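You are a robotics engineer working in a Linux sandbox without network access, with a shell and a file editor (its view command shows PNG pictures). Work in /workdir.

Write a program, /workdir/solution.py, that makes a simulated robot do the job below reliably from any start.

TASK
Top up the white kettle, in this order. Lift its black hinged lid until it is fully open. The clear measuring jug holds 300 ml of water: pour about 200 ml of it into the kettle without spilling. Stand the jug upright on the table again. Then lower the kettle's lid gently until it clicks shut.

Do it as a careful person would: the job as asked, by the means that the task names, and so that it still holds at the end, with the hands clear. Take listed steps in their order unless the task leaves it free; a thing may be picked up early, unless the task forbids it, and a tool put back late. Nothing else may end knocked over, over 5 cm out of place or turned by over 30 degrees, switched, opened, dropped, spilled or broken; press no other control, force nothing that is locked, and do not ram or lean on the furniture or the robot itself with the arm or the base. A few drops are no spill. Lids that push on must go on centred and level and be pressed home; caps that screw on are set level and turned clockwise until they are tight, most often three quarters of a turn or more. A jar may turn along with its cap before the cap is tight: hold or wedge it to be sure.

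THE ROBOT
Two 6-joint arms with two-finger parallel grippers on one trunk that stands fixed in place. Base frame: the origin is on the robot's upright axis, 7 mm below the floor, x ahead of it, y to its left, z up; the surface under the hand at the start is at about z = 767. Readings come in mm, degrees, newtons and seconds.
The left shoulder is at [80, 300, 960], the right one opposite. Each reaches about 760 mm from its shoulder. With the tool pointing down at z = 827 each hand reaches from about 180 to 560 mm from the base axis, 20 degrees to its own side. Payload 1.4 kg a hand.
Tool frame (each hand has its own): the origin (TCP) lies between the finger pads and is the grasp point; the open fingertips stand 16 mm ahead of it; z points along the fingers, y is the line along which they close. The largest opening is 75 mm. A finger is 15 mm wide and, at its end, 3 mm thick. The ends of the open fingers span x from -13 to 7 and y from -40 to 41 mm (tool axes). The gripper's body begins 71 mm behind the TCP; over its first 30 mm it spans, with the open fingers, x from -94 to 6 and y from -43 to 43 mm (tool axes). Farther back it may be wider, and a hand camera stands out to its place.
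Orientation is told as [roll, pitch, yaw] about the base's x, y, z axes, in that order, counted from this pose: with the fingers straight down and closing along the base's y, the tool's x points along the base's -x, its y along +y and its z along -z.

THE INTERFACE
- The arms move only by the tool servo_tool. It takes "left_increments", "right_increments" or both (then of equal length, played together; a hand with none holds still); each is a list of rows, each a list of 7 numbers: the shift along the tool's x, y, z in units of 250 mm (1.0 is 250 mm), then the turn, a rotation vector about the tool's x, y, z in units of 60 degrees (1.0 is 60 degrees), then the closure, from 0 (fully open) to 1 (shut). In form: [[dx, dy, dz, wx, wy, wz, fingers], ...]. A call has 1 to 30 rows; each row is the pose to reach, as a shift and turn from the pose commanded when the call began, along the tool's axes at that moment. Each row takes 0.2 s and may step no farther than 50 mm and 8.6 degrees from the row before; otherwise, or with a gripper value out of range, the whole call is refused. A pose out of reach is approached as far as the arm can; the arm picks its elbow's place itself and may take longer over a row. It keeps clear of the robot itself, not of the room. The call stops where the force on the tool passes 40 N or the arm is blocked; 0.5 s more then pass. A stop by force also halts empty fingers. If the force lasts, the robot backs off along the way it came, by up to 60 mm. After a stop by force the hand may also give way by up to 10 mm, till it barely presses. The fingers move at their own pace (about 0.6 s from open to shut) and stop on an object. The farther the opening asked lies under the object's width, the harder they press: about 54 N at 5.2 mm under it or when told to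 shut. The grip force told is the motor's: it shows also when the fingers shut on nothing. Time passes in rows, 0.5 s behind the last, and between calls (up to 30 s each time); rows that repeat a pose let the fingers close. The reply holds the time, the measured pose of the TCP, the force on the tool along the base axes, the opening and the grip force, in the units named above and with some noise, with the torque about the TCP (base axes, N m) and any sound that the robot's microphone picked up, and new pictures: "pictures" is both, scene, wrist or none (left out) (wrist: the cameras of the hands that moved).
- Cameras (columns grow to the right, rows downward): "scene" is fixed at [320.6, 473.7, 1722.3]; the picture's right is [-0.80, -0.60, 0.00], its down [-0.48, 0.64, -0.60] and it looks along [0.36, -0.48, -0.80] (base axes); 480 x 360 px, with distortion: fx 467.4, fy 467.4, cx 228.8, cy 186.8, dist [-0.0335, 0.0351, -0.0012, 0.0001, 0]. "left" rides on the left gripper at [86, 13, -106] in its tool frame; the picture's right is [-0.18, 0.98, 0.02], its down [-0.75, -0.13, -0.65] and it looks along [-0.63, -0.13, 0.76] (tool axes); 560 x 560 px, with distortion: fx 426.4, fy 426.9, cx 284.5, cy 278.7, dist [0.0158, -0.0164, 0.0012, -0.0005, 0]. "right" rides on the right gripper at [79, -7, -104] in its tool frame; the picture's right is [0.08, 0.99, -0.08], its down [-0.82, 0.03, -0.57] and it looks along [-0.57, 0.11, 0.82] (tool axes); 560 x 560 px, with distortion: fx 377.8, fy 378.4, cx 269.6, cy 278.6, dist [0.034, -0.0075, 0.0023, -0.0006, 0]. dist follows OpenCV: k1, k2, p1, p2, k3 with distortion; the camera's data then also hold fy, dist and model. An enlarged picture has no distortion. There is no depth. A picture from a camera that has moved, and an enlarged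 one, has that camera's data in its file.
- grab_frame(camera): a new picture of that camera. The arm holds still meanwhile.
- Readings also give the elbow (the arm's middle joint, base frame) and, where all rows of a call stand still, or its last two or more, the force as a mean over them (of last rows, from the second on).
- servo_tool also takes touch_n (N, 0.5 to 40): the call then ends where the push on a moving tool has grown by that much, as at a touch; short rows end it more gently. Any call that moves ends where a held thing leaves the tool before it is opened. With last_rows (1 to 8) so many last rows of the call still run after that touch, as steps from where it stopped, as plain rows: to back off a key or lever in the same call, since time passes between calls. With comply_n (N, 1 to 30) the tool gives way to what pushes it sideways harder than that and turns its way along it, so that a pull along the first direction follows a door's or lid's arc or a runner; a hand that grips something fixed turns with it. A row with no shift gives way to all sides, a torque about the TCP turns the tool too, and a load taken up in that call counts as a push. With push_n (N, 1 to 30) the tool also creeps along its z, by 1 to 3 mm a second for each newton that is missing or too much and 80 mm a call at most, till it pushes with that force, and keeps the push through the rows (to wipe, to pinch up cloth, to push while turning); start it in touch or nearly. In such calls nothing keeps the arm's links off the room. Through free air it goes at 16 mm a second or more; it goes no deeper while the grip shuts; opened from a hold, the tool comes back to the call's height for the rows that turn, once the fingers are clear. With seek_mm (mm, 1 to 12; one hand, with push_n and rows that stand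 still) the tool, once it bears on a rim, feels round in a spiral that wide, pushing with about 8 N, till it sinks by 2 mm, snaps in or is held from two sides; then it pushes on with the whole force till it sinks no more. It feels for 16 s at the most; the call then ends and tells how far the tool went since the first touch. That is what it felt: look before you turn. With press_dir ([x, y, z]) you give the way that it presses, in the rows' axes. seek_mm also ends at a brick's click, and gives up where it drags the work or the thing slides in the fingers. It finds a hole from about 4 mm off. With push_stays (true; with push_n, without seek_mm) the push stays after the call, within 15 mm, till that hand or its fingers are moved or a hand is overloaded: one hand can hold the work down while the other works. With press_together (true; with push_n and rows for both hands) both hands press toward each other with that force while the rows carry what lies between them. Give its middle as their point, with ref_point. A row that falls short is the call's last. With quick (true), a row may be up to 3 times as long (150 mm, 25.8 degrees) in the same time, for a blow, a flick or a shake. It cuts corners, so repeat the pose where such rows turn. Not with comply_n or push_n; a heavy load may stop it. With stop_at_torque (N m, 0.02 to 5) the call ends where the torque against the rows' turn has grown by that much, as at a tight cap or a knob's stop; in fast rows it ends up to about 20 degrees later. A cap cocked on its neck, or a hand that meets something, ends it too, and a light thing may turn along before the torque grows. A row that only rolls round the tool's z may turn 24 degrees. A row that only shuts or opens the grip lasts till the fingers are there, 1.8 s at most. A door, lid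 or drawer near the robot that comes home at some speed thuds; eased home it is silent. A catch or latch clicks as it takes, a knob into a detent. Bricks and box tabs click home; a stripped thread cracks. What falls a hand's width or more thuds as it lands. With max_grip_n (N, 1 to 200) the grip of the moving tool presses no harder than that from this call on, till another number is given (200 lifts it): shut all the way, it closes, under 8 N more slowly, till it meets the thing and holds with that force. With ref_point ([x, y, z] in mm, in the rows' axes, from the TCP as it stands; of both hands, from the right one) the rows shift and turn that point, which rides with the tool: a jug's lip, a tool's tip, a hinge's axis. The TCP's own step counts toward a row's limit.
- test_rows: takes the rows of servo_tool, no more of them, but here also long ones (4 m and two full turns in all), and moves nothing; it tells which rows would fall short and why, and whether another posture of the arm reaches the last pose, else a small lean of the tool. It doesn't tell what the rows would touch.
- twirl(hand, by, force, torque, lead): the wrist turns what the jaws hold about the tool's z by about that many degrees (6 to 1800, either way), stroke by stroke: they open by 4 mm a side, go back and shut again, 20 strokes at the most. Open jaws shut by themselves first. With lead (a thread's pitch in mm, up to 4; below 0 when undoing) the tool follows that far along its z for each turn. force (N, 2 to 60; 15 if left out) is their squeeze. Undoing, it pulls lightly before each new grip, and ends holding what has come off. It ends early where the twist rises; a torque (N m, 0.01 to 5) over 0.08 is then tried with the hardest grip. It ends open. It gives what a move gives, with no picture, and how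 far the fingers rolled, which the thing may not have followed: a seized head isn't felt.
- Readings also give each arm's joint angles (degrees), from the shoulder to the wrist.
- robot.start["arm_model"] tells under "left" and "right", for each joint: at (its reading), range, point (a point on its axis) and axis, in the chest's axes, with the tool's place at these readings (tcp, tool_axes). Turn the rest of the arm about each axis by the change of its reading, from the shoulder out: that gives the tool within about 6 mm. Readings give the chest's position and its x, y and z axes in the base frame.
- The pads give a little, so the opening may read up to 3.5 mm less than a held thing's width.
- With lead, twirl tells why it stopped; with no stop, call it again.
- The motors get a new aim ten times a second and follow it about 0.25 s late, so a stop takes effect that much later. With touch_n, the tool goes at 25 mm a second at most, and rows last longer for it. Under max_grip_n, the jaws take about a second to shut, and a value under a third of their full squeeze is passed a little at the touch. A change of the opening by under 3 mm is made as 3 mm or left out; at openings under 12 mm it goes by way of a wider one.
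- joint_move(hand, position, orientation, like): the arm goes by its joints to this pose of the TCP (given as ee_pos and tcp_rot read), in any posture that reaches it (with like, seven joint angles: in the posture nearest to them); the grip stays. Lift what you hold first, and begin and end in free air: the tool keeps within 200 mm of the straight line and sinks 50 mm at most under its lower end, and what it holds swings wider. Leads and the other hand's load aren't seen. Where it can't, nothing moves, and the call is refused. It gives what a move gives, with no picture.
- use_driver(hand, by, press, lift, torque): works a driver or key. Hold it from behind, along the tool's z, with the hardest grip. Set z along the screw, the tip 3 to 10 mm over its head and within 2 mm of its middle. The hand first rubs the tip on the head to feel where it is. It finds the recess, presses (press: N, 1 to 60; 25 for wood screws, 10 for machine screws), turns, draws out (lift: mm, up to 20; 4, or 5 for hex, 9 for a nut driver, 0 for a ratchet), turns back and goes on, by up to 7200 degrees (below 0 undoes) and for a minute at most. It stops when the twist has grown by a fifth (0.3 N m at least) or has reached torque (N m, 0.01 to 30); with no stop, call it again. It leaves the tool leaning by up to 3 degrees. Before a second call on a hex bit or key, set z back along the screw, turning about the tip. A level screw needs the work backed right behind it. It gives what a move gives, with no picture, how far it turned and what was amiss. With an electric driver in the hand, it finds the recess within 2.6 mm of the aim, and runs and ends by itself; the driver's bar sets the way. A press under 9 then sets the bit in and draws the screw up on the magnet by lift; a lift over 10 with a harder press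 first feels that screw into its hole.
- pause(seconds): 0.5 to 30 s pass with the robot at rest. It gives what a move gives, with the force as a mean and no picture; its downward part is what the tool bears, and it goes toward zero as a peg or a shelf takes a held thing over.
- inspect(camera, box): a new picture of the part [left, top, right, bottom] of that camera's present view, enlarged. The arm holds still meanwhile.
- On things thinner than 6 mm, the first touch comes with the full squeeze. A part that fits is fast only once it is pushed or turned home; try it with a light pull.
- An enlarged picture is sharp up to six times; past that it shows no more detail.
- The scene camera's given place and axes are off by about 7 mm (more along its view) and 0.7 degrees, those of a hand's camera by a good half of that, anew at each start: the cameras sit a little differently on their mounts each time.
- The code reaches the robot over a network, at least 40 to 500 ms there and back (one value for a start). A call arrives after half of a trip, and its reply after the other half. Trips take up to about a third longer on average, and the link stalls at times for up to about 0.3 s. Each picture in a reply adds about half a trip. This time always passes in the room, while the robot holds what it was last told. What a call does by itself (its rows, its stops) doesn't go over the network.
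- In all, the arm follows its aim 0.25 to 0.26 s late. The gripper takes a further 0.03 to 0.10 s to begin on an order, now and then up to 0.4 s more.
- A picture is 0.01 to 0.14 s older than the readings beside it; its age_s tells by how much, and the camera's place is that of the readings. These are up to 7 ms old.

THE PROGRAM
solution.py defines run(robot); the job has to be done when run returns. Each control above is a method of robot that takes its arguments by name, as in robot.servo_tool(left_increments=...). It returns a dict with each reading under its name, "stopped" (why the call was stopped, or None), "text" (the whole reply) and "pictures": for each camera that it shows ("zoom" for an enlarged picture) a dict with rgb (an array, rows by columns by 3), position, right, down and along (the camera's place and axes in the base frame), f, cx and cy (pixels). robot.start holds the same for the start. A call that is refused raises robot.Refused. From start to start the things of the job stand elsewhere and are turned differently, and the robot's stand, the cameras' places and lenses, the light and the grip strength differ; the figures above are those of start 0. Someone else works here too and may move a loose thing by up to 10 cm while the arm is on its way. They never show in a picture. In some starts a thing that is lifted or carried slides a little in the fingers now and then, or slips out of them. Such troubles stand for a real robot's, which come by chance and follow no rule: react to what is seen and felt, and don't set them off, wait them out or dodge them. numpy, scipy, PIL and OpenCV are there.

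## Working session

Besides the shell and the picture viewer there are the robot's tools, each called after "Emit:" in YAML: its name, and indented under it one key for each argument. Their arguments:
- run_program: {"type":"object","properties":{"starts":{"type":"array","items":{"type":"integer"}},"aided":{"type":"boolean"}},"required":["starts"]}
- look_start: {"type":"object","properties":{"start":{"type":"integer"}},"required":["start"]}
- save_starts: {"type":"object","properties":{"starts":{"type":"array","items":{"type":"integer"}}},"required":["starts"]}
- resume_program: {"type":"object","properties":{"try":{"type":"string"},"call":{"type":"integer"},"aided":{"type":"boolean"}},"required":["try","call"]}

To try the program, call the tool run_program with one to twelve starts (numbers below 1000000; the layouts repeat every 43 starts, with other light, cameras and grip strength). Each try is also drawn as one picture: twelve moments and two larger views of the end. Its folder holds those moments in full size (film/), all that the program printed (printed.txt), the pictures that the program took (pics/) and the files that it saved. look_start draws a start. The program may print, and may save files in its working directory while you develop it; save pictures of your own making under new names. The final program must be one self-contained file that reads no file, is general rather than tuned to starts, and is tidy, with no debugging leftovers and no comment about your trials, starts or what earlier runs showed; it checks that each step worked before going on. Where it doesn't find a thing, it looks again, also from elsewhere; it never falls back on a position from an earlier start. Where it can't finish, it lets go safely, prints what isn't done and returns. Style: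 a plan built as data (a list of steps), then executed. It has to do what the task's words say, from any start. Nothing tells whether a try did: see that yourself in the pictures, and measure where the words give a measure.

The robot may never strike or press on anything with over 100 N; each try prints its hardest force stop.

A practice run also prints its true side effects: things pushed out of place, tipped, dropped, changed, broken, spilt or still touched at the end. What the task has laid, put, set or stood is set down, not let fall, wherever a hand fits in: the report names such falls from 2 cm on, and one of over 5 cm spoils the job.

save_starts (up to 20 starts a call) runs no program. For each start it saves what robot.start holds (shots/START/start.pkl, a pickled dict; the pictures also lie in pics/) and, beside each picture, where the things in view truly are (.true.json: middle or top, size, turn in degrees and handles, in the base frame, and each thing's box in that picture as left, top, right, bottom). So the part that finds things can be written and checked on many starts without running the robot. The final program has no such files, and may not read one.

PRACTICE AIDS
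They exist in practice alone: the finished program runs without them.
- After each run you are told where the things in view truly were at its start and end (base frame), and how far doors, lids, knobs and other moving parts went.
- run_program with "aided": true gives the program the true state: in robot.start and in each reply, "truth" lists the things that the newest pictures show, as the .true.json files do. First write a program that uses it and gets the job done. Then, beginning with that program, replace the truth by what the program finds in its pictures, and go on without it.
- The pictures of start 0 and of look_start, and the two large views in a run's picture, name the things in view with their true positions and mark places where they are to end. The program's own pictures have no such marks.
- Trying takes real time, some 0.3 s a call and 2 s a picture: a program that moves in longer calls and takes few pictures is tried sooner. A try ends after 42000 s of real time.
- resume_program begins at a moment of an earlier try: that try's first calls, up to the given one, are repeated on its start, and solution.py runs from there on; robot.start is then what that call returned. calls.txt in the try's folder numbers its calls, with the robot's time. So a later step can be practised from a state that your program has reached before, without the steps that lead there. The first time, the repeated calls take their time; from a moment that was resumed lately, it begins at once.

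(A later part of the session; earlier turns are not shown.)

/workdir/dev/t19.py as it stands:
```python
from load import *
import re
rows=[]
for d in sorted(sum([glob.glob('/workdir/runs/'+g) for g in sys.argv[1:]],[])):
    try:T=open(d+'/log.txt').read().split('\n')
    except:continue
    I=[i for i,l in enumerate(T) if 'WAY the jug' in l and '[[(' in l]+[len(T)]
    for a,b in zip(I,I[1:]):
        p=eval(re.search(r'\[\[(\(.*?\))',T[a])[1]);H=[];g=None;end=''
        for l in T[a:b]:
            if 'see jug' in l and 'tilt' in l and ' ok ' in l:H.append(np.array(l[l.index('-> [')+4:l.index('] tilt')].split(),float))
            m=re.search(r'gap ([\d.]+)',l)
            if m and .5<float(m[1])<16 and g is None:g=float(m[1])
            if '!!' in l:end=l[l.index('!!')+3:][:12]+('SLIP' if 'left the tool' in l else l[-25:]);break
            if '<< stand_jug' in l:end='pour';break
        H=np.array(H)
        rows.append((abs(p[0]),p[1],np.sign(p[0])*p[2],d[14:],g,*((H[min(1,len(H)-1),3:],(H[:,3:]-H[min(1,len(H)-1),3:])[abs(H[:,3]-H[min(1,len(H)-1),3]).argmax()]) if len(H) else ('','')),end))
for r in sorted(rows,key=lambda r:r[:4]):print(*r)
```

Emit:
run_program:
  starts: [185974,542174,440609,156978,824125,364379,50966,353265,346096,666445,998964,344707]

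```text
start 185974: the program ran to its end; ended at 322 s after 139 calls; force stops 0; side effects: none; picture: runs/053_start185974/film.png
truly, at the start (base frame, mm): kettle lid middle [506.0, 223.0, 966.0], turned to -0.0 degrees (shut 0.0, open 82.0); measuring jug middle [534.0, -11.0, 839.0], turned -161.0 degrees; kettle middle [519.0, 248.0, 865.0], turned 65.0 degrees; microfibre cloth middle [667.0, -430.0, 770.0], its own corners [[504.0, -259.0, 771.0], [498.0, -582.0, 772.0], [820.0, -595.0, 770.0], [827.0, -272.0, 770.0]], 100% lying open; kettle switch middle [617.0, 228.0, 789.0], turned to -0.0 degrees (shut 0.0, open 14.0); kettle base middle [729.0, 320.0, 778.0], turned -68.0 degrees
truly, at the end (base frame, mm): kettle lid middle [509.0, 224.0, 966.0], turned to -0.0 degrees (shut 0.0, open 82.0); measuring jug middle [533.0, -22.0, 839.0], turned -120.0 degrees; kettle middle [521.0, 249.0, 865.0], turned 65.0 degrees; tea table top top [766.0, -471.0, 767.0], turned -1.0 degrees
truly, parts that move: kettle lid turns from 0 (shut) to 82 (open) degrees: -0 at the start, -0 to 82 on the way, -0 at the end; kettle switch turns from 0 (shut) to 14 (open) degrees: -0 at the start, -0 to -0 on the way, 0 at the end; spray bottle trigger turns from 0 (shut) to 20 (open) degrees: -0 at the start, -0 to -0 on the way, -0 at the end
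Poured 201 of 291 ml; the jug stands and the lid is shut.

start 542174: the program ran to its end; ended at 313 s after 146 calls; force stops 0; side effects: none; picture: runs/053_start542174/film.png
truly, at the start (base frame, mm): kettle lid middle [525.0, 139.0, 949.0], turned to -0.0 degrees (shut 0.0, open 82.0); measuring jug middle [544.0, -230.0, 823.0], turned 141.0 degrees; kettle middle [527.0, 167.0, 848.0], turned 88.0 degrees; kettle switch middle [624.0, 188.0, 772.0], turned to -0.0 degrees (shut 0.0, open 14.0); kettle base middle [778.0, 169.0, 762.0], turned -132.0 degrees
truly, at the end (base frame, mm): kettle lid middle [528.0, 140.0, 949.0], turned to -0.0 degrees (shut 0.0, open 82.0); measuring jug middle [541.0, -85.0, 823.0], turned -133.0 degrees; kettle middle [529.0, 168.0, 848.0], turned 90.0 degrees; tea table top top [805.0, -640.0, 750.0], turned 1.0 degrees
truly, parts that move: kettle lid turns from 0 (shut) to 82 (open) degrees: -0 at the start, -0 to 82 on the way, -0 at the end; kettle switch turns from 0 (shut) to 14 (open) degrees: -0 at the start, -0 to -0 on the way, 0 at the end; spray bottle trigger turns from 0 (shut) to 20 (open) degrees: -0 at the start, -0 to -0 on the way, -0 at the end
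Poured 189 of 301 ml; the jug stands and the lid is shut.

start 440609: the program ran to its end; ended at 432 s after 193 calls; force stops 0; side effects: none; picture: runs/053_start440609/film.png
truly, at the start (base frame, mm): kettle lid middle [565.0, 164.0, 968.0], turned to -0.0 degrees (shut 0.0, open 82.0); measuring jug middle [603.0, -32.0, 841.0], turned -168.0 degrees; kettle middle [593.0, 167.0, 867.0], turned 7.0 degrees; tea table top top [714.0, -462.0, 769.0], turned 3.0 degrees; microfibre cloth middle [612.0, -429.0, 772.0], its own corners [[438.0, -269.0, 773.0], [455.0, -592.0, 774.0], [777.0, -582.0, 772.0], [761.0, -259.0, 772.0]], 100% lying open
truly, at the end (base frame, mm): kettle lid middle [569.0, 163.0, 968.0], turned to -0.0 degrees (shut 0.0, open 82.0); measuring jug middle [450.0, -84.0, 841.0], turned 149.0 degrees; kettle middle [597.0, 166.0, 867.0], turned 8.0 degrees; tea table top top [714.0, -462.0, 769.0], turned 3.0 degrees
truly, parts that move: kettle lid turns from 0 (shut) to 82 (open) degrees: -0 at the start, -0 to 82 on the way, -0 at the end; kettle switch turns from 0 (shut) to 14 (open) degrees: -0 at the start, -0 to -0 on the way, 0 at the end; spray bottle trigger turns from 0 (shut) to 20 (open) degrees: -0 at the start, -0 to -0 on the way, -0 at the end
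pour, and stand the jug: the left arm stopped: stopped in row 12 (left hand): the held thing left the tool; the commanded pose is now the measured one
Poured 210 of 289 ml; the jug stands and the lid is shut.

start 156978: the program ran to its end; ended at 716 s after 377 calls; force stops 0; side effects: jug tipped; spilled 106 ml or g; spilled 192 ml, which were soaked up; kettle was pushed out of place; something was spilt; picture: runs/053_start156978/film.png
truly, at the start (base frame, mm): kettle lid middle [486.0, 267.0, 960.0], turned to -0.0 degrees (shut 0.0, open 82.0); measuring jug middle [577.0, -20.0, 833.0], turned 93.0 degrees; kettle middle [467.0, 247.0, 859.0], turned -133.0 degrees; tea table top top [785.0, -419.0, 761.0], turned 4.0 degrees; kettle switch middle [380.0, 296.0, 783.0], turned to -0.0 degrees (shut 0.0, open 14.0); microfibre cloth middle [683.0, -387.0, 764.0], its own corners [[508.0, -228.0, 765.0], [526.0, -551.0, 766.0], [848.0, -539.0, 764.0], [831.0, -216.0, 764.0]], 100% lying open; kettle base middle [710.0, 369.0, 772.0], turned -141.0 degrees
truly, at the end (base frame, mm): kettle lid middle [501.0, 218.0, 1017.0], turned to 82.0 degrees (shut 0.0, open 82.0); measuring jug middle [629.0, -37.0, 809.0], turned 9.0 degrees; kettle middle [495.0, 240.0, 859.0], turned -76.0 degrees; tea table top top [785.0, -419.0, 761.0], turned 4.0 degrees
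truly, parts that move: kettle lid turns from 0 (shut) to 82 (open) degrees: -0 at the start, -0 to 82 on the way, 82 at the end; kettle switch turns from 0 (shut) to 14 (open) degrees: -0 at the start, -0 to -0 on the way, 0 at the end; spray bottle trigger turns from 0 (shut) to 20 (open) degrees: -0 at the start, -0 to -0 on the way, -0 at the end
pour, and stand the jug: the left arm stopped: stopped in row 7 (left hand): the held thing left the tool; the commanded pose is now the measured one
pour, and stand the jug: the jug is nowhere to be seen
pour, and stand the jug: the jug is nowhere to be seen
pour, and stand the jug: the jug is nowhere to be seen
pour, and stand the jug: the jug is nowhere to be seen
pour, and stand the jug: the jug is nowhere to be seen
Not done: pour, and stand the jug; lower the lid; click the lid shut; leave the kettle turned as it was; take the hands clear

start 824125: the program ran to its end; ended at 286 s after 148 calls; force stops 0; side effects: none; picture: runs/053_start824125/film.png
truly, at the start (base frame, mm): kettle lid middle [525.0, 139.0, 949.0], turned to -0.0 degrees (shut 0.0, open 82.0); measuring jug middle [544.0, -230.0, 823.0], turned 141.0 degrees; kettle middle [527.0, 167.0, 848.0], turned 88.0 degrees; kettle switch middle [624.0, 188.0, 772.0], turned to -0.0 degrees (shut 0.0, open 14.0); kettle base middle [778.0, 169.0, 762.0], turned -132.0 degrees
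truly, at the end (base frame, mm): kettle lid middle [528.0, 140.0, 949.0], turned to -0.0 degrees (shut 0.0, open 82.0); measuring jug middle [493.0, -164.0, 823.0], turned -138.0 degrees; kettle middle [529.0, 168.0, 848.0], turned 89.0 degrees
truly, parts that move: kettle lid turns from 0 (shut) to 82 (open) degrees: -0 at the start, -0 to 82 on the way, -0 at the end; kettle switch turns from 0 (shut) to 14 (open) degrees: -0 at the start, -0 to -0 on the way, 0 at the end; spray bottle trigger turns from 0 (shut) to 20 (open) degrees: -0 at the start, -0 to -0 on the way, -0 at the end
Poured 188 of 289 ml; the jug stands and the lid is shut.

start 364379: the program ran to its end; ended at 222 s after 118 calls; force stops 0; side effects: none; picture: runs/053_start364379/film.png
truly, at the start (base frame, mm): kettle lid middle [498.0, 86.0, 960.0], turned to -0.0 degrees (shut 0.0, open 82.0); measuring jug middle [313.0, -117.0, 834.0], turned 73.0 degrees; kettle middle [525.0, 77.0, 859.0], turned -16.0 degrees; spray bottle middle [582.0, -383.0, 889.0], turned -124.0 degrees
truly, at the end (base frame, mm): kettle lid middle [503.0, 82.0, 960.0], turned to -0.0 degrees (shut 0.0, open 82.0); measuring jug middle [312.0, -116.0, 834.0], turned 73.0 degrees; kettle middle [530.0, 74.0, 859.0], turned -16.0 degrees; spray bottle trigger middle [602.0, -355.0, 975.0], turned to -0.0 degrees (shut 0.0, open 20.0)
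truly, parts that move: kettle lid turns from 0 (shut) to 82 (open) degrees: -0 at the start, -0 to 82 on the way, -0 at the end; kettle switch turns from 0 (shut) to 14 (open) degrees: -0 at the start, -0 to -0 on the way, 0 at the end; spray bottle trigger turns from 0 (shut) to 20 (open) degrees: -0 at the start, -0 to -0 on the way, -0 at the end
Poured 204 of 293 ml; the jug stands and the lid is shut.

start 50966: the program ran to its end; ended at 224 s after 113 calls; force stops 0; side effects: none; picture: runs/053_start50966/film.png
truly, at the start (base frame, mm): kettle lid middle [431.0, -111.0, 963.0], turned to -0.0 degrees (shut 0.0, open 82.0); measuring jug middle [281.0, -465.0, 837.0], turned 50.0 degrees; kettle middle [454.0, -96.0, 862.0], turned 35.0 degrees; tea table top top [198.0, -829.0, 764.0], turned -38.0 degrees; kettle switch middle [529.0, -161.0, 786.0], turned to -0.0 degrees (shut 0.0, open 14.0); spray bottle middle [523.0, -560.0, 897.0], turned -142.0 degrees; spray bottle trigger middle [551.0, -538.0, 986.0], turned to -0.0 degrees (shut 0.0, open 20.0); kettle base middle [662.0, -180.0, 776.0], turned -105.0 degrees
truly, at the end (base frame, mm): kettle lid middle [433.0, -112.0, 963.0], turned to -0.0 degrees (shut 0.0, open 82.0); measuring jug middle [290.0, -468.0, 837.0], turned 49.0 degrees; kettle middle [456.0, -96.0, 862.0], turned 36.0 degrees; tea table top top [198.0, -829.0, 764.0], turned -38.0 degrees; spray bottle trigger middle [551.0, -538.0, 986.0], turned to -0.0 degrees (shut 0.0, open 20.0)
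truly, parts that move: kettle lid turns from 0 (shut) to 82 (open) degrees: -0 at the start, -0 to 82 on the way, -0 at the end; kettle switch turns from 0 (shut) to 14 (open) degrees: -0 at the start, -0 to -0 on the way, 0 at the end; spray bottle trigger turns from 0 (shut) to 20 (open) degrees: -0 at the start, -0 to -0 on the way, -0 at the end
Poured 196 of 295 ml; the jug stands and the lid is shut.

start 353265: the program ran to its end; ended at 552 s after 297 calls; force stops 0; side effects: none; picture: runs/053_start353265/film.png
truly, at the start (base frame, mm): kettle lid middle [479.0, 139.0, 951.0], turned to -0.0 degrees (shut 0.0, open 82.0); measuring jug middle [557.0, -86.0, 824.0], turned 95.0 degrees; kettle middle [476.0, 167.0, 850.0], turned 96.0 degrees; tea table top top [738.0, -535.0, 752.0], turned -2.0 degrees; kettle switch middle [570.0, 201.0, 774.0], turned to -0.0 degrees (shut 0.0, open 14.0); microfibre cloth middle [640.0, -493.0, 755.0], its own corners [[479.0, -320.0, 756.0], [468.0, -643.0, 757.0], [791.0, -660.0, 755.0], [802.0, -337.0, 755.0]], 100% lying open; kettle base middle [693.0, 260.0, 763.0], turned -100.0 degrees; spray bottle middle [768.0, -89.0, 881.0], turned -82.0 degrees
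truly, at the end (base frame, mm): kettle lid middle [481.0, 143.0, 951.0], turned to -0.0 degrees (shut 0.0, open 82.0); measuring jug middle [452.0, -98.0, 824.0], turned -177.0 degrees; kettle middle [478.0, 171.0, 850.0], turned 98.0 degrees; tea table top top [738.0, -535.0, 752.0], turned -2.0 degrees
truly, parts that move: kettle lid turns from 0 (shut) to 82 (open) degrees: -0 at the start, -0 to 82 on the way, -0 at the end; kettle switch turns from 0 (shut) to 14 (open) degrees: -0 at the start, -0 to -0 on the way, 0 at the end; spray bottle trigger turns from 0 (shut) to 20 (open) degrees: -0 at the start, -0 to -0 on the way, -0 at the end
pour, and stand the jug: the left arm is at the end of its reach
pour, and stand the jug: the left arm is at the end of its reach
pour, and stand the jug: the left arm is at the end of its reach
pour, and stand the jug: the left arm stopped: stopped in row 18 (left hand): the held thing left the tool; the commanded pose is now the measured one
Poured 234 of 283 ml; the jug stands and the lid is shut.
Not done to measure: that is more than about 200 ml.

start 346096: the program ran to its end; ended at 263 s after 116 calls; force stops 0; side effects: none; picture: runs/053_start346096/film.png
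truly, at the start (base frame, mm): kettle lid middle [560.0, 90.0, 964.0], turned to -0.0 degrees (shut 0.0, open 82.0); measuring jug middle [544.0, -213.0, 838.0], turned 6.0 degrees; kettle middle [586.0, 78.0, 863.0], turned -24.0 degrees; tea table top top [270.0, -518.0, 765.0], turned -50.0 degrees; microfibre cloth middle [236.0, -416.0, 768.0], its own corners [[259.0, -181.0, 769.0], [10.0, -388.0, 770.0], [212.0, -640.0, 768.0], [461.0, -433.0, 768.0]], 100% lying open; sponge middle [557.0, -573.0, 781.0]; spray bottle middle [734.0, -356.0, 909.0], turned -99.0 degrees; kettle switch middle [568.0, -20.0, 787.0], turned to -0.0 degrees (shut 0.0, open 14.0); spray bottle trigger middle [740.0, -318.0, 1005.0], turned to -0.0 degrees (shut 0.0, open 20.0)
truly, at the end (base frame, mm): kettle lid middle [563.0, 88.0, 964.0], turned to -0.0 degrees (shut 0.0, open 82.0); measuring jug middle [549.0, -212.0, 838.0], turned 7.0 degrees; kettle middle [588.0, 76.0, 863.0], turned -24.0 degrees; tea table top top [270.0, -518.0, 765.0], turned -50.0 degrees; microfibre cloth middle [236.0, -416.0, 768.0], its own corners [[259.0, -181.0, 769.0], [10.0, -388.0, 770.0], [212.0, -640.0, 768.0], [461.0, -433.0, 768.0]], 100% lying open
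truly, parts that move: kettle lid turns from 0 (shut) to 82 (open) degrees: -0 at the start, -0 to 82 on the way, -0 at the end; kettle switch turns from 0 (shut) to 14 (open) degrees: -0 at the start, -0 to -0 on the way, 0 at the end; spray bottle trigger turns from 0 (shut) to 20 (open) degrees: -0 at the start, -0 to -0 on the way, -0 at the end
Poured 201 of 307 ml; the jug stands and the lid is shut.

start 666445: the program ran to its end; ended at 270 s after 150 calls; force stops 0; side effects: none; picture: runs/053_start666445/film.png
truly, at the start (base frame, mm): kettle lid middle [565.0, 164.0, 968.0], turned to -0.0 degrees (shut 0.0, open 82.0); measuring jug middle [603.0, -32.0, 841.0], turned -168.0 degrees; kettle middle [593.0, 167.0, 867.0], turned 7.0 degrees; microfibre cloth middle [612.0, -429.0, 772.0], its own corners [[438.0, -269.0, 773.0], [455.0, -592.0, 774.0], [777.0, -582.0, 772.0], [761.0, -259.0, 772.0]], 100% lying open; kettle switch middle [629.0, 74.0, 791.0], turned to -0.0 degrees (shut 0.0, open 14.0)
truly, at the end (base frame, mm): kettle lid middle [568.0, 163.0, 968.0], turned to -0.0 degrees (shut 0.0, open 82.0); measuring jug middle [554.0, -36.0, 841.0], turned -156.0 degrees; kettle middle [596.0, 166.0, 867.0], turned 8.0 degrees
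truly, parts that move: kettle lid turns from 0 (shut) to 82 (open) degrees: -0 at the start, -0 to 82 on the way, -0 at the end; kettle switch turns from 0 (shut) to 14 (open) degrees: -0 at the start, -0 to -0 on the way, 0 at the end; spray bottle trigger turns from 0 (shut) to 20 (open) degrees: -0 at the start, -0 to -0 on the way, -0 at the end
pour, and stand the jug: the check doesn't hold yet
Poured 199 of 305 ml; the jug stands and the lid is shut.

start 998964: the program ran to its end; ended at 266 s after 141 calls; force stops 0; side effects: none; picture: runs/053_start998964/film.png
truly, at the start (base frame, mm): kettle lid middle [565.0, 164.0, 968.0], turned to -0.0 degrees (shut 0.0, open 82.0); measuring jug middle [603.0, -32.0, 841.0], turned -168.0 degrees; kettle middle [593.0, 167.0, 867.0], turned 7.0 degrees; tea table top top [714.0, -462.0, 769.0], turned 3.0 degrees; microfibre cloth middle [612.0, -429.0, 772.0], its own corners [[438.0, -269.0, 773.0], [455.0, -592.0, 774.0], [777.0, -582.0, 772.0], [761.0, -259.0, 772.0]], 100% lying open
truly, at the end (base frame, mm): kettle lid middle [568.0, 162.0, 968.0], turned to -0.0 degrees (shut 0.0, open 82.0); measuring jug middle [565.0, -38.0, 841.0], turned -127.0 degrees; kettle middle [596.0, 166.0, 867.0], turned 8.0 degrees; tea table top top [714.0, -462.0, 769.0], turned 3.0 degrees
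truly, parts that move: kettle lid turns from 0 (shut) to 82 (open) degrees: -0 at the start, -0 to 82 on the way, -0 at the end; kettle switch turns from 0 (shut) to 14 (open) degrees: -0 at the start, -0 to -0 on the way, 0 at the end; spray bottle trigger turns from 0 (shut) to 20 (open) degrees: -0 at the start, -0 to -0 on the way, -0 at the end
Poured 190 of 304 ml; the jug stands and the lid is shut.

start 344707: the program ran to its end; ended at 253 s after 119 calls; force stops 0; side effects: none; picture: runs/053_start344707/film.png
truly, at the start (base frame, mm): kettle lid middle [447.0, 107.0, 957.0], turned to -0.0 degrees (shut 0.0, open 82.0); measuring jug middle [586.0, -176.0, 831.0], turned 88.0 degrees; kettle middle [474.0, 114.0, 856.0], turned 15.0 degrees; microfibre cloth middle [532.0, -552.0, 761.0], its own corners [[387.0, -364.0, 762.0], [348.0, -685.0, 763.0], [668.0, -731.0, 761.0], [707.0, -410.0, 761.0]], 100% lying open; kettle switch middle [522.0, 26.0, 780.0], turned to -0.0 degrees (shut 0.0, open 14.0)
truly, at the end (base frame, mm): kettle lid middle [449.0, 107.0, 957.0], turned to -0.0 degrees (shut 0.0, open 82.0); measuring jug middle [590.0, -175.0, 831.0], turned 88.0 degrees; kettle middle [476.0, 114.0, 856.0], turned 15.0 degrees; tea table top top [626.0, -602.0, 758.0], turned -7.0 degrees
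truly, parts that move: kettle lid turns from 0 (shut) to 82 (open) degrees: -0 at the start, -0 to 82 on the way, -0 at the end; kettle switch turns from 0 (shut) to 14 (open) degrees: -0 at the start, -0 to -0 on the way, 0 at the end; spray bottle trigger turns from 0 (shut) to 20 (open) degrees: -0 at the start, -0 to -0 on the way, -0 at the end
Poured 198 of 288 ml; the jug stands and the lid is shut.
```

```bash
cd /workdir/runs; python - <<'E'
import re,glob,os,cv2,numpy as np
for s,a,b in ((353265,70,255),):
    L=[l.split() for l in open(f'053_start{s}/calls.txt') if re.match(r'\d',l)]
    print(s,' '.join(f'{w[0]}{w[3][0]}{float(w[1])-float(v[1]):.1f}' if w[3][0]=='s' else w[3][0] for v,w in zip(L[a:b],L[a+1:b+1])))
    print(*[os.path.basename(f)[:-4] for f in sorted(glob.glob(f'053_start{s}/pics/*left.png'))])
a=cv2.imread('053_start156978/film.png')[:600];b=cv2.imread('053_start353265/film.png')[:600]
cv2.imwrite('../dev/a.png',np.vstack([a[:400],b]))
E
```

```text
353265 72s4.0 i g 75s3.3 i g 78s3.2 79s1.4 80s1.4 81s1.4 82s3.0 g i i 86s7.0 87s3.4 g i i g 92s2.8 g g i g 97s4.1 98s3.8 g i 101s4.6 102s1.5 103s2.4 104s2.4 105s1.4 106s1.7 107s2.2 108s5.1 g i g i 113s6.2 g i 116s5.5 i g 119s3.3 i g 122s3.0 123s1.4 124s1.6 125s2.9 g i i 129s4.2 130s3.6 131s3.6 g i i g g 137s6.7 g i 140s4.2 141s2.4 142s2.2 143s1.4 144s1.4 145s2.2 146s5.0 g i g i 151s5.7 g i 154s5.7 i g 157s3.4 i g 160s3.1 161s1.4 162s3.0 g i i 166s6.6 167s3.4 g i i g g 173s5.8 g i 176s3.9 177s2.4 178s2.2 179s1.5 180s1.4 181s2.2 182s4.9 g i g i 187s5.9 g i 190s5.5 i g 193s3.3 i g 196s2.9 197s1.4 198s2.9 g i i 202s5.0 203s1.4 204s1.4 205s2.2 206s4.5 g i g i i i 213s5.6 g i 216s5.3 i g 219s2.4 i g 222s2.9 223s1.4 224s2.8 g i i 228s5.0 229s3.4 g i i g 234s2.7 g g i 238s3.4 239s1.4 240s3.2 g i 243s2.2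 244s3.0 g 246s5.1 g i 249s4.0 250s2.4 251s1.7 252s1.4 253s1.6 254s2.2 255s2.1 g
000_left 087_left 091_left 094_left 098_left 105_left 111_left 114_left 117_left 118_left 123_left 140_left 145_left 148_left 154_left 161_left 164_left 167_left 182_left 186_left 190_left 194_left 200_left 203_left 206_left 221_left 225_left 228_left 233_left 249_left 253_left 256_left 261_left 266_left 269_left 271_left 272_left 278_left 284_left 293_left 319_left 322_left 335_left
```

View /workdir/dev/a.png

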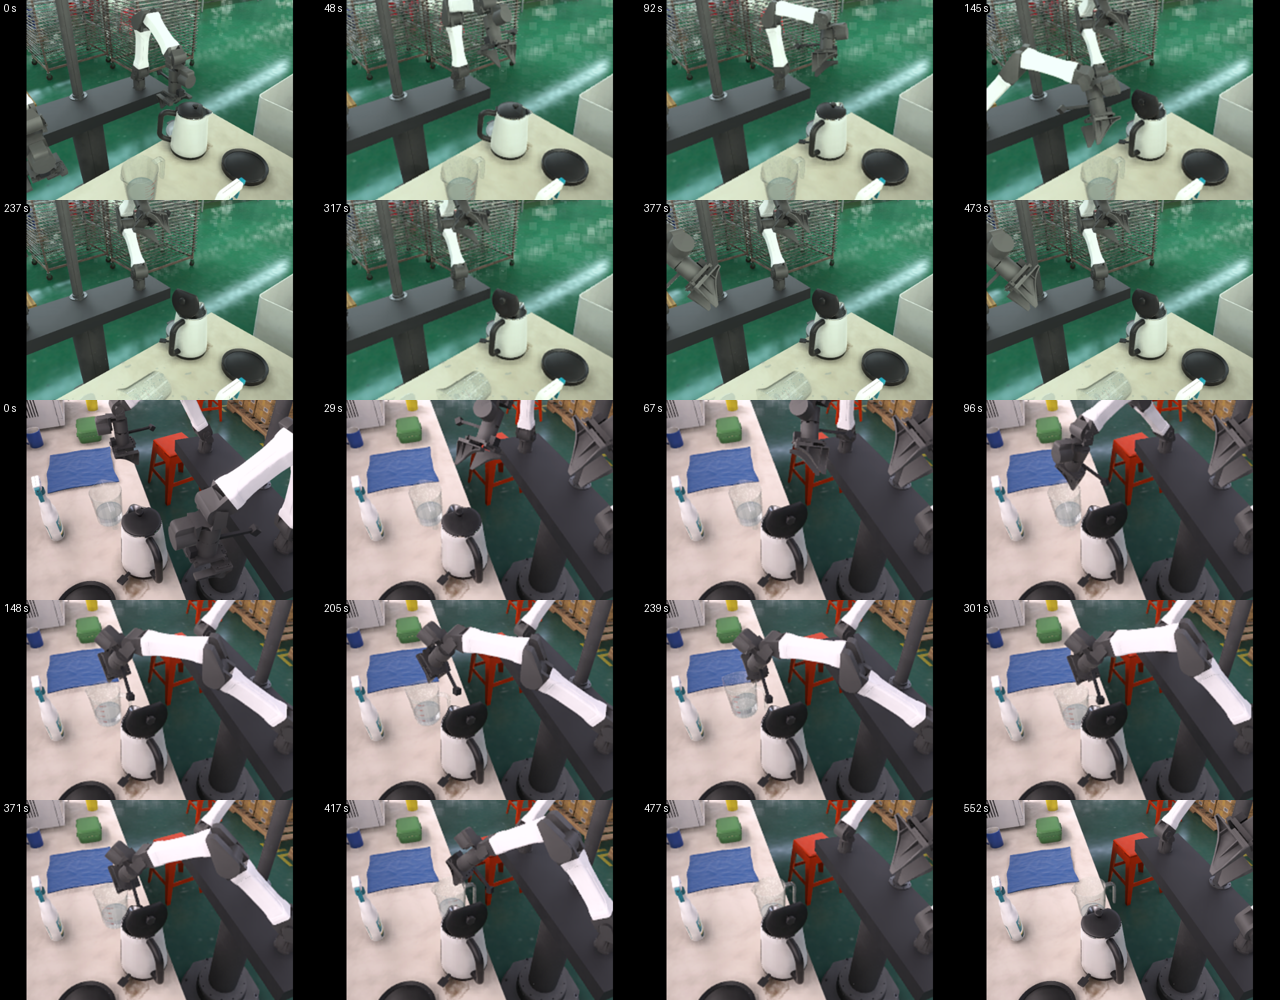

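```bash
cd /workdir/runs; cat > ../dev/show.py <<'E'
import cv2,numpy as np,sys,glob
d,cols,w=sys.argv[1],int(sys.argv[2]),int(sys.argv[3]);ims=[]
for n in sys.argv[4:]:
    f=glob.glob(f'/workdir/runs/{d}/pics/{int(n):03d}_*.png')[0]
    im=cv2.imread(f);k=w/max(im.shape);im=cv2.resize(im,None,fx=k,fy=k,interpolation=cv2.INTER_AREA);o=np.zeros((w,w,3),'u1');o[:im.shape[0],:im.shape[1]]=im[:w,:w];cv2.putText(o,n,(3,14),0,.5,(0,255,255));ims.append(o)
ims+=[ims[0]*0]*(-len(ims)%cols)
cv2.imwrite('/workdir/dev/a.png',np.vstack([np.hstack(ims[i:i+cols]) for i in range(0,len(ims),cols)]))
E
python ../dev/show.py 053_start353265 4 350 111 114 118 123 161 164 200 203 266 269 272 278
```

```text
(no output)
```

View /workdir/dev/a.png

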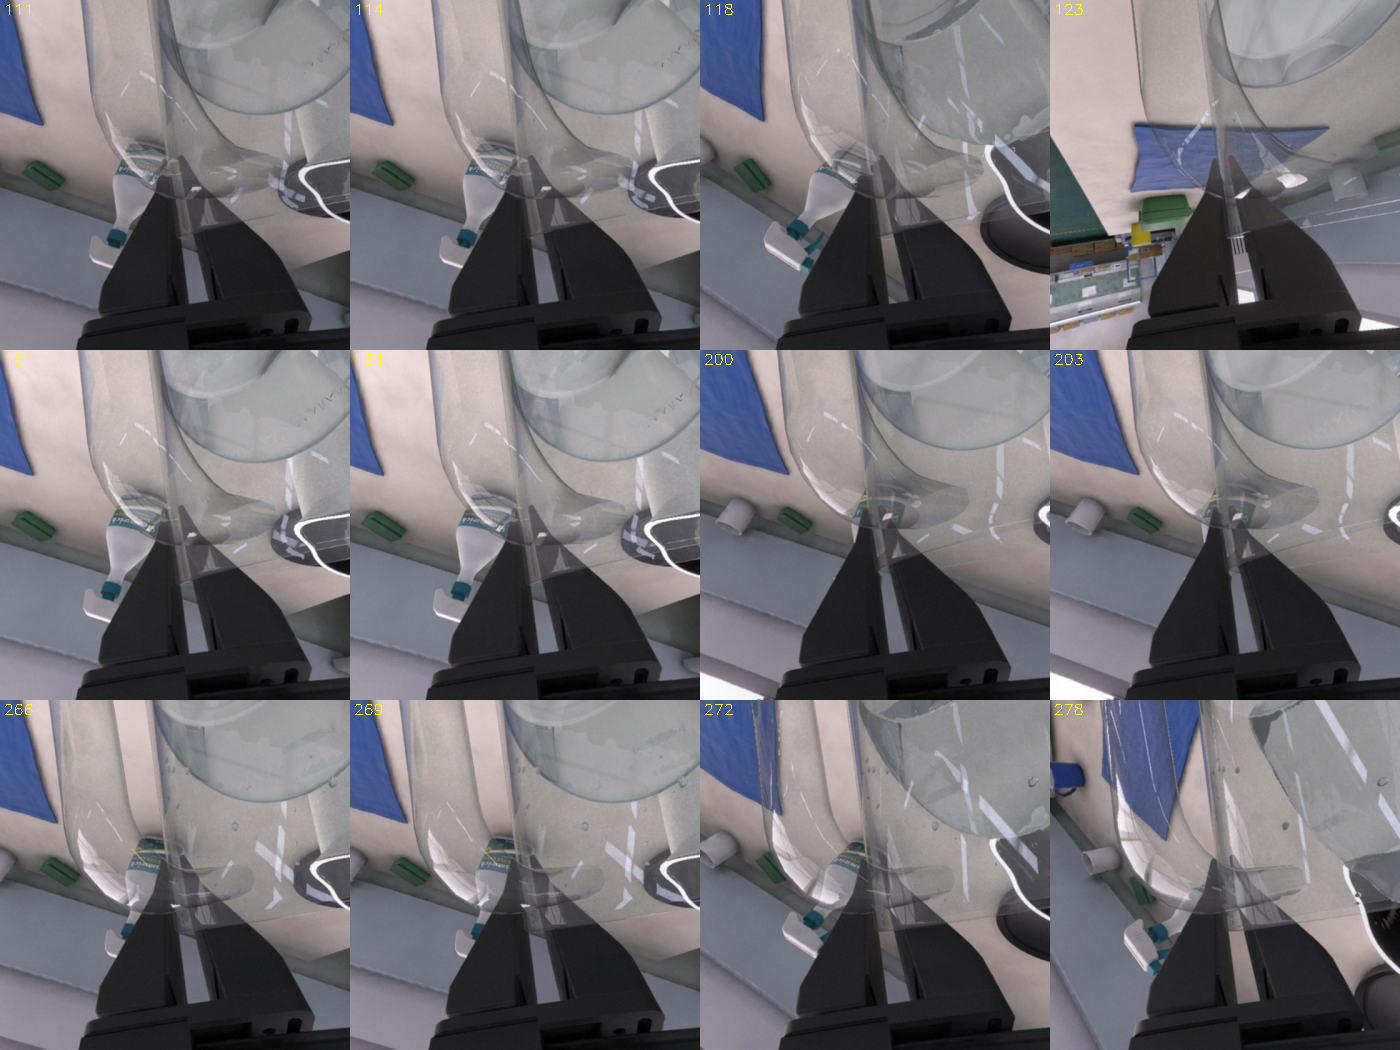

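```bash
cd /workdir; ls runs | cut -c1-3 | uniq -c | awk '{printf "%s:%s ",$2,$1}'; echo; grep -il "handle" runs/0[01]*/solution.py dev/*.py | head -20; ls dev | tr '\n' ' '; cd dev; python t19.py '02[2-9]*' '03*' '04*' '051*' | grep -E "pour$|pour Set|aim_jug Setb" | python -c "
import sys,re,collections,numpy as np
C=collections.defaultdict(list)
for l in sys.stdin:
    w=l.split();m=re.findall(r'\[(.*?)\]',l)
    if len(m)<2:continue
    v=np.array(m[1].split(),float);C[(int(w[1]),int(w[2]),int(w[0])>75)].append(round(float(np.linalg.norm(v))))
for k in sorted(C):print('lean,sign,spoutward',k,sorted(C[k]))
"
```

```text
004:3 005:3 006:6 007:2 008:2 009:2 010:1 011:1 012:1 013:8 014:2 015:1 016:1 017:1 018:3 019:2 020:2 021:4 022:6 023:1 024:3 025:2 026:1 027:4 028:6 029:6 030:6 031:8 032:5 033:8 034:9 035:12 036:3 037:1 038:1 039:1 040:1 041:1 042:9 043:10 044:6 045:12 046:2 047:5 048:4 049:12 050:6 051:6 052:12 053:12 
runs/008_start20/solution.py
runs/008_start24/solution.py
runs/009_start20/solution.py
runs/009_start24/solution.py
runs/010_start24/solution.py
runs/011_start20/solution.py
runs/012_start20/solution.py
runs/013_start10/solution.py
runs/013_start14/solution.py
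runs/013_start17/solution.py
runs/013_start18/solution.py
runs/013_start26/solution.py
runs/013_start30/solution.py
runs/013_start4/solution.py
runs/013_start8/solution.py
runs/014_start31/solution.py
runs/014_start33/solution.py
runs/015_start31/solution.py
runs/016_start31/solution.py
runs/017_start31/solution.py
a.png after_carry.txt b.png before_carry.txt both.sh build.sh carry_probe.txt draw.py ed.py exp final_035.py final_045.py final_049.py final_052.py final_053.py j.png k.png kin0.py lg.sh load.py lv.py lv2.py m0.png m1.png m2.png mk.sh mont.py o1.txt o2.txt obs.pkl pic.py pours.pkl pours.txt s1.txt s2.txt shapefit.py show.py smoke.py src src_049 t1.py t10.py t11.py t12.py t13.py t14.py t15.py t16.py t17.py t18.py t19.py t2.py t20.py t21.py t22.py t23.py t24.py t25.py t26.py t3.py t4.py t5.py t6.py t7.py t8.py t9.py tab.py tail.py tr1.py tr2.py tr3.py x1.py x2.py x3.py x4.py x5.py z.py lean,sign,spoutward (15, -1, False) [0]
lean,sign,spoutward (15, -1, True) [4]
lean,sign,spoutward (30, -1, False) [0, 1, 1, 1, 1, 1, 1, 1, 1, 1, 1, 1, 2, 2, 2, 3, 4, 7, 7, 8, 13]
lean,sign,spoutward (30, -1, True) [1, 1]
lean,sign,spoutward (30, 1, True) [0, 0, 0, 1, 1, 15]
lean,sign,spoutward (45, -1, False) [0, 0, 0, 0, 0, 0, 0, 1, 1, 1, 1, 1, 1, 1, 1, 1, 1, 1, 1, 1, 1, 1, 1, 1, 1, 1, 1, 1, 2, 2, 3, 3, 3, 4, 5, 7, 7, 8]
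lean,sign,spoutward (45, 1, False) [1, 2]
lean,sign,spoutward (45, 1, True) [0, 1, 1, 1, 1, 1, 1, 1, 1, 2, 2, 4, 7, 7, 13]
lean,sign,spoutward (58, -1, False) [1, 3]
lean,sign,spoutward (58, 1, False) [0, 0, 0, 0, 0, 0, 0, 1, 1, 1, 1, 1, 3, 5, 5, 6, 8, 15]
lean,sign,spoutward (58, 1, True) [0, 0, 1, 3, 4, 9, 11]
```

```bash
cd /workdir/dev; sed -n '/^def jug_outline/,/^def [a-i,k-z]/p' src/35_outlines.py | head -70; grep -n "^def \|^[A-Z_]* =" src/35_outlines.py
```

```text
def jug_outline(eye, level):
    return np.vstack([glass_outline(eye, level), jug_water(eye, level)])


def finger_outline(eye, gap):
8:def curve(points, inside=(0, 0, 0), tint=ANY):
14:def polar(radius, angle, z):
19:def ring(radius, z, tint=ANY, start=0, end=360, count=48, spout=0, width=17):
24:def flanks(radius, z, eye, tint=ANY):
31:def contour(profile, eye, start, end, count):
43:def handle(corners, rounding, thick, wide, eye, tint=ANY):
59:def moved(frame, outline):
63:def kettle_wall(z):
67:def kettle_side(eye):
74:def kettle_body(eye, lid):
79:def lid_outline(eye):
93:def kettle_outline(eye, lid):
108:def jug_wall(eye):
113:def jug_water(eye, level):
119:def jug_body(eye, level):
124:def glass_outline(eye, level):
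132:def jug_outline(eye, level):
136:def finger_outline(eye, gap):
146:def behind_balls(points, eye, middles, radii):
154:def behind_kettle(points, eye, lid):
```

```bash
cd /workdir && ls && wc -l solution.py dev/src/* && cmp solution.py dev/final_053.py && echo same && ls runs 2>/dev/null | tail -20
```

```text
dev
pics
runs
shots
solution.py
start0
  1704 solution.py
    24 dev/src/00_head.py
    74 dev/src/10_geometry.py
    75 dev/src/20_kinematics.py
    92 dev/src/30_things.py
   160 dev/src/35_outlines.py
   132 dev/src/40_vision.py
   124 dev/src/50_belief.py
   170 dev/src/55_eyes.py
    95 dev/src/60_room.py
   176 dev/src/62_ways.py
   111 dev/src/70_arm.py
   397 dev/src/80_job.py
    50 dev/src/90_plan.py
  3384 total
same
052_start560774
052_start651938
052_start685128
052_start686934
052_start736406
052_start856688
052_start871066
052_start873537
053_start156978
053_start185974
053_start344707
053_start346096
053_start353265
053_start364379
053_start440609
053_start50966
053_start542174
053_start666445
053_start824125
053_start998964
```

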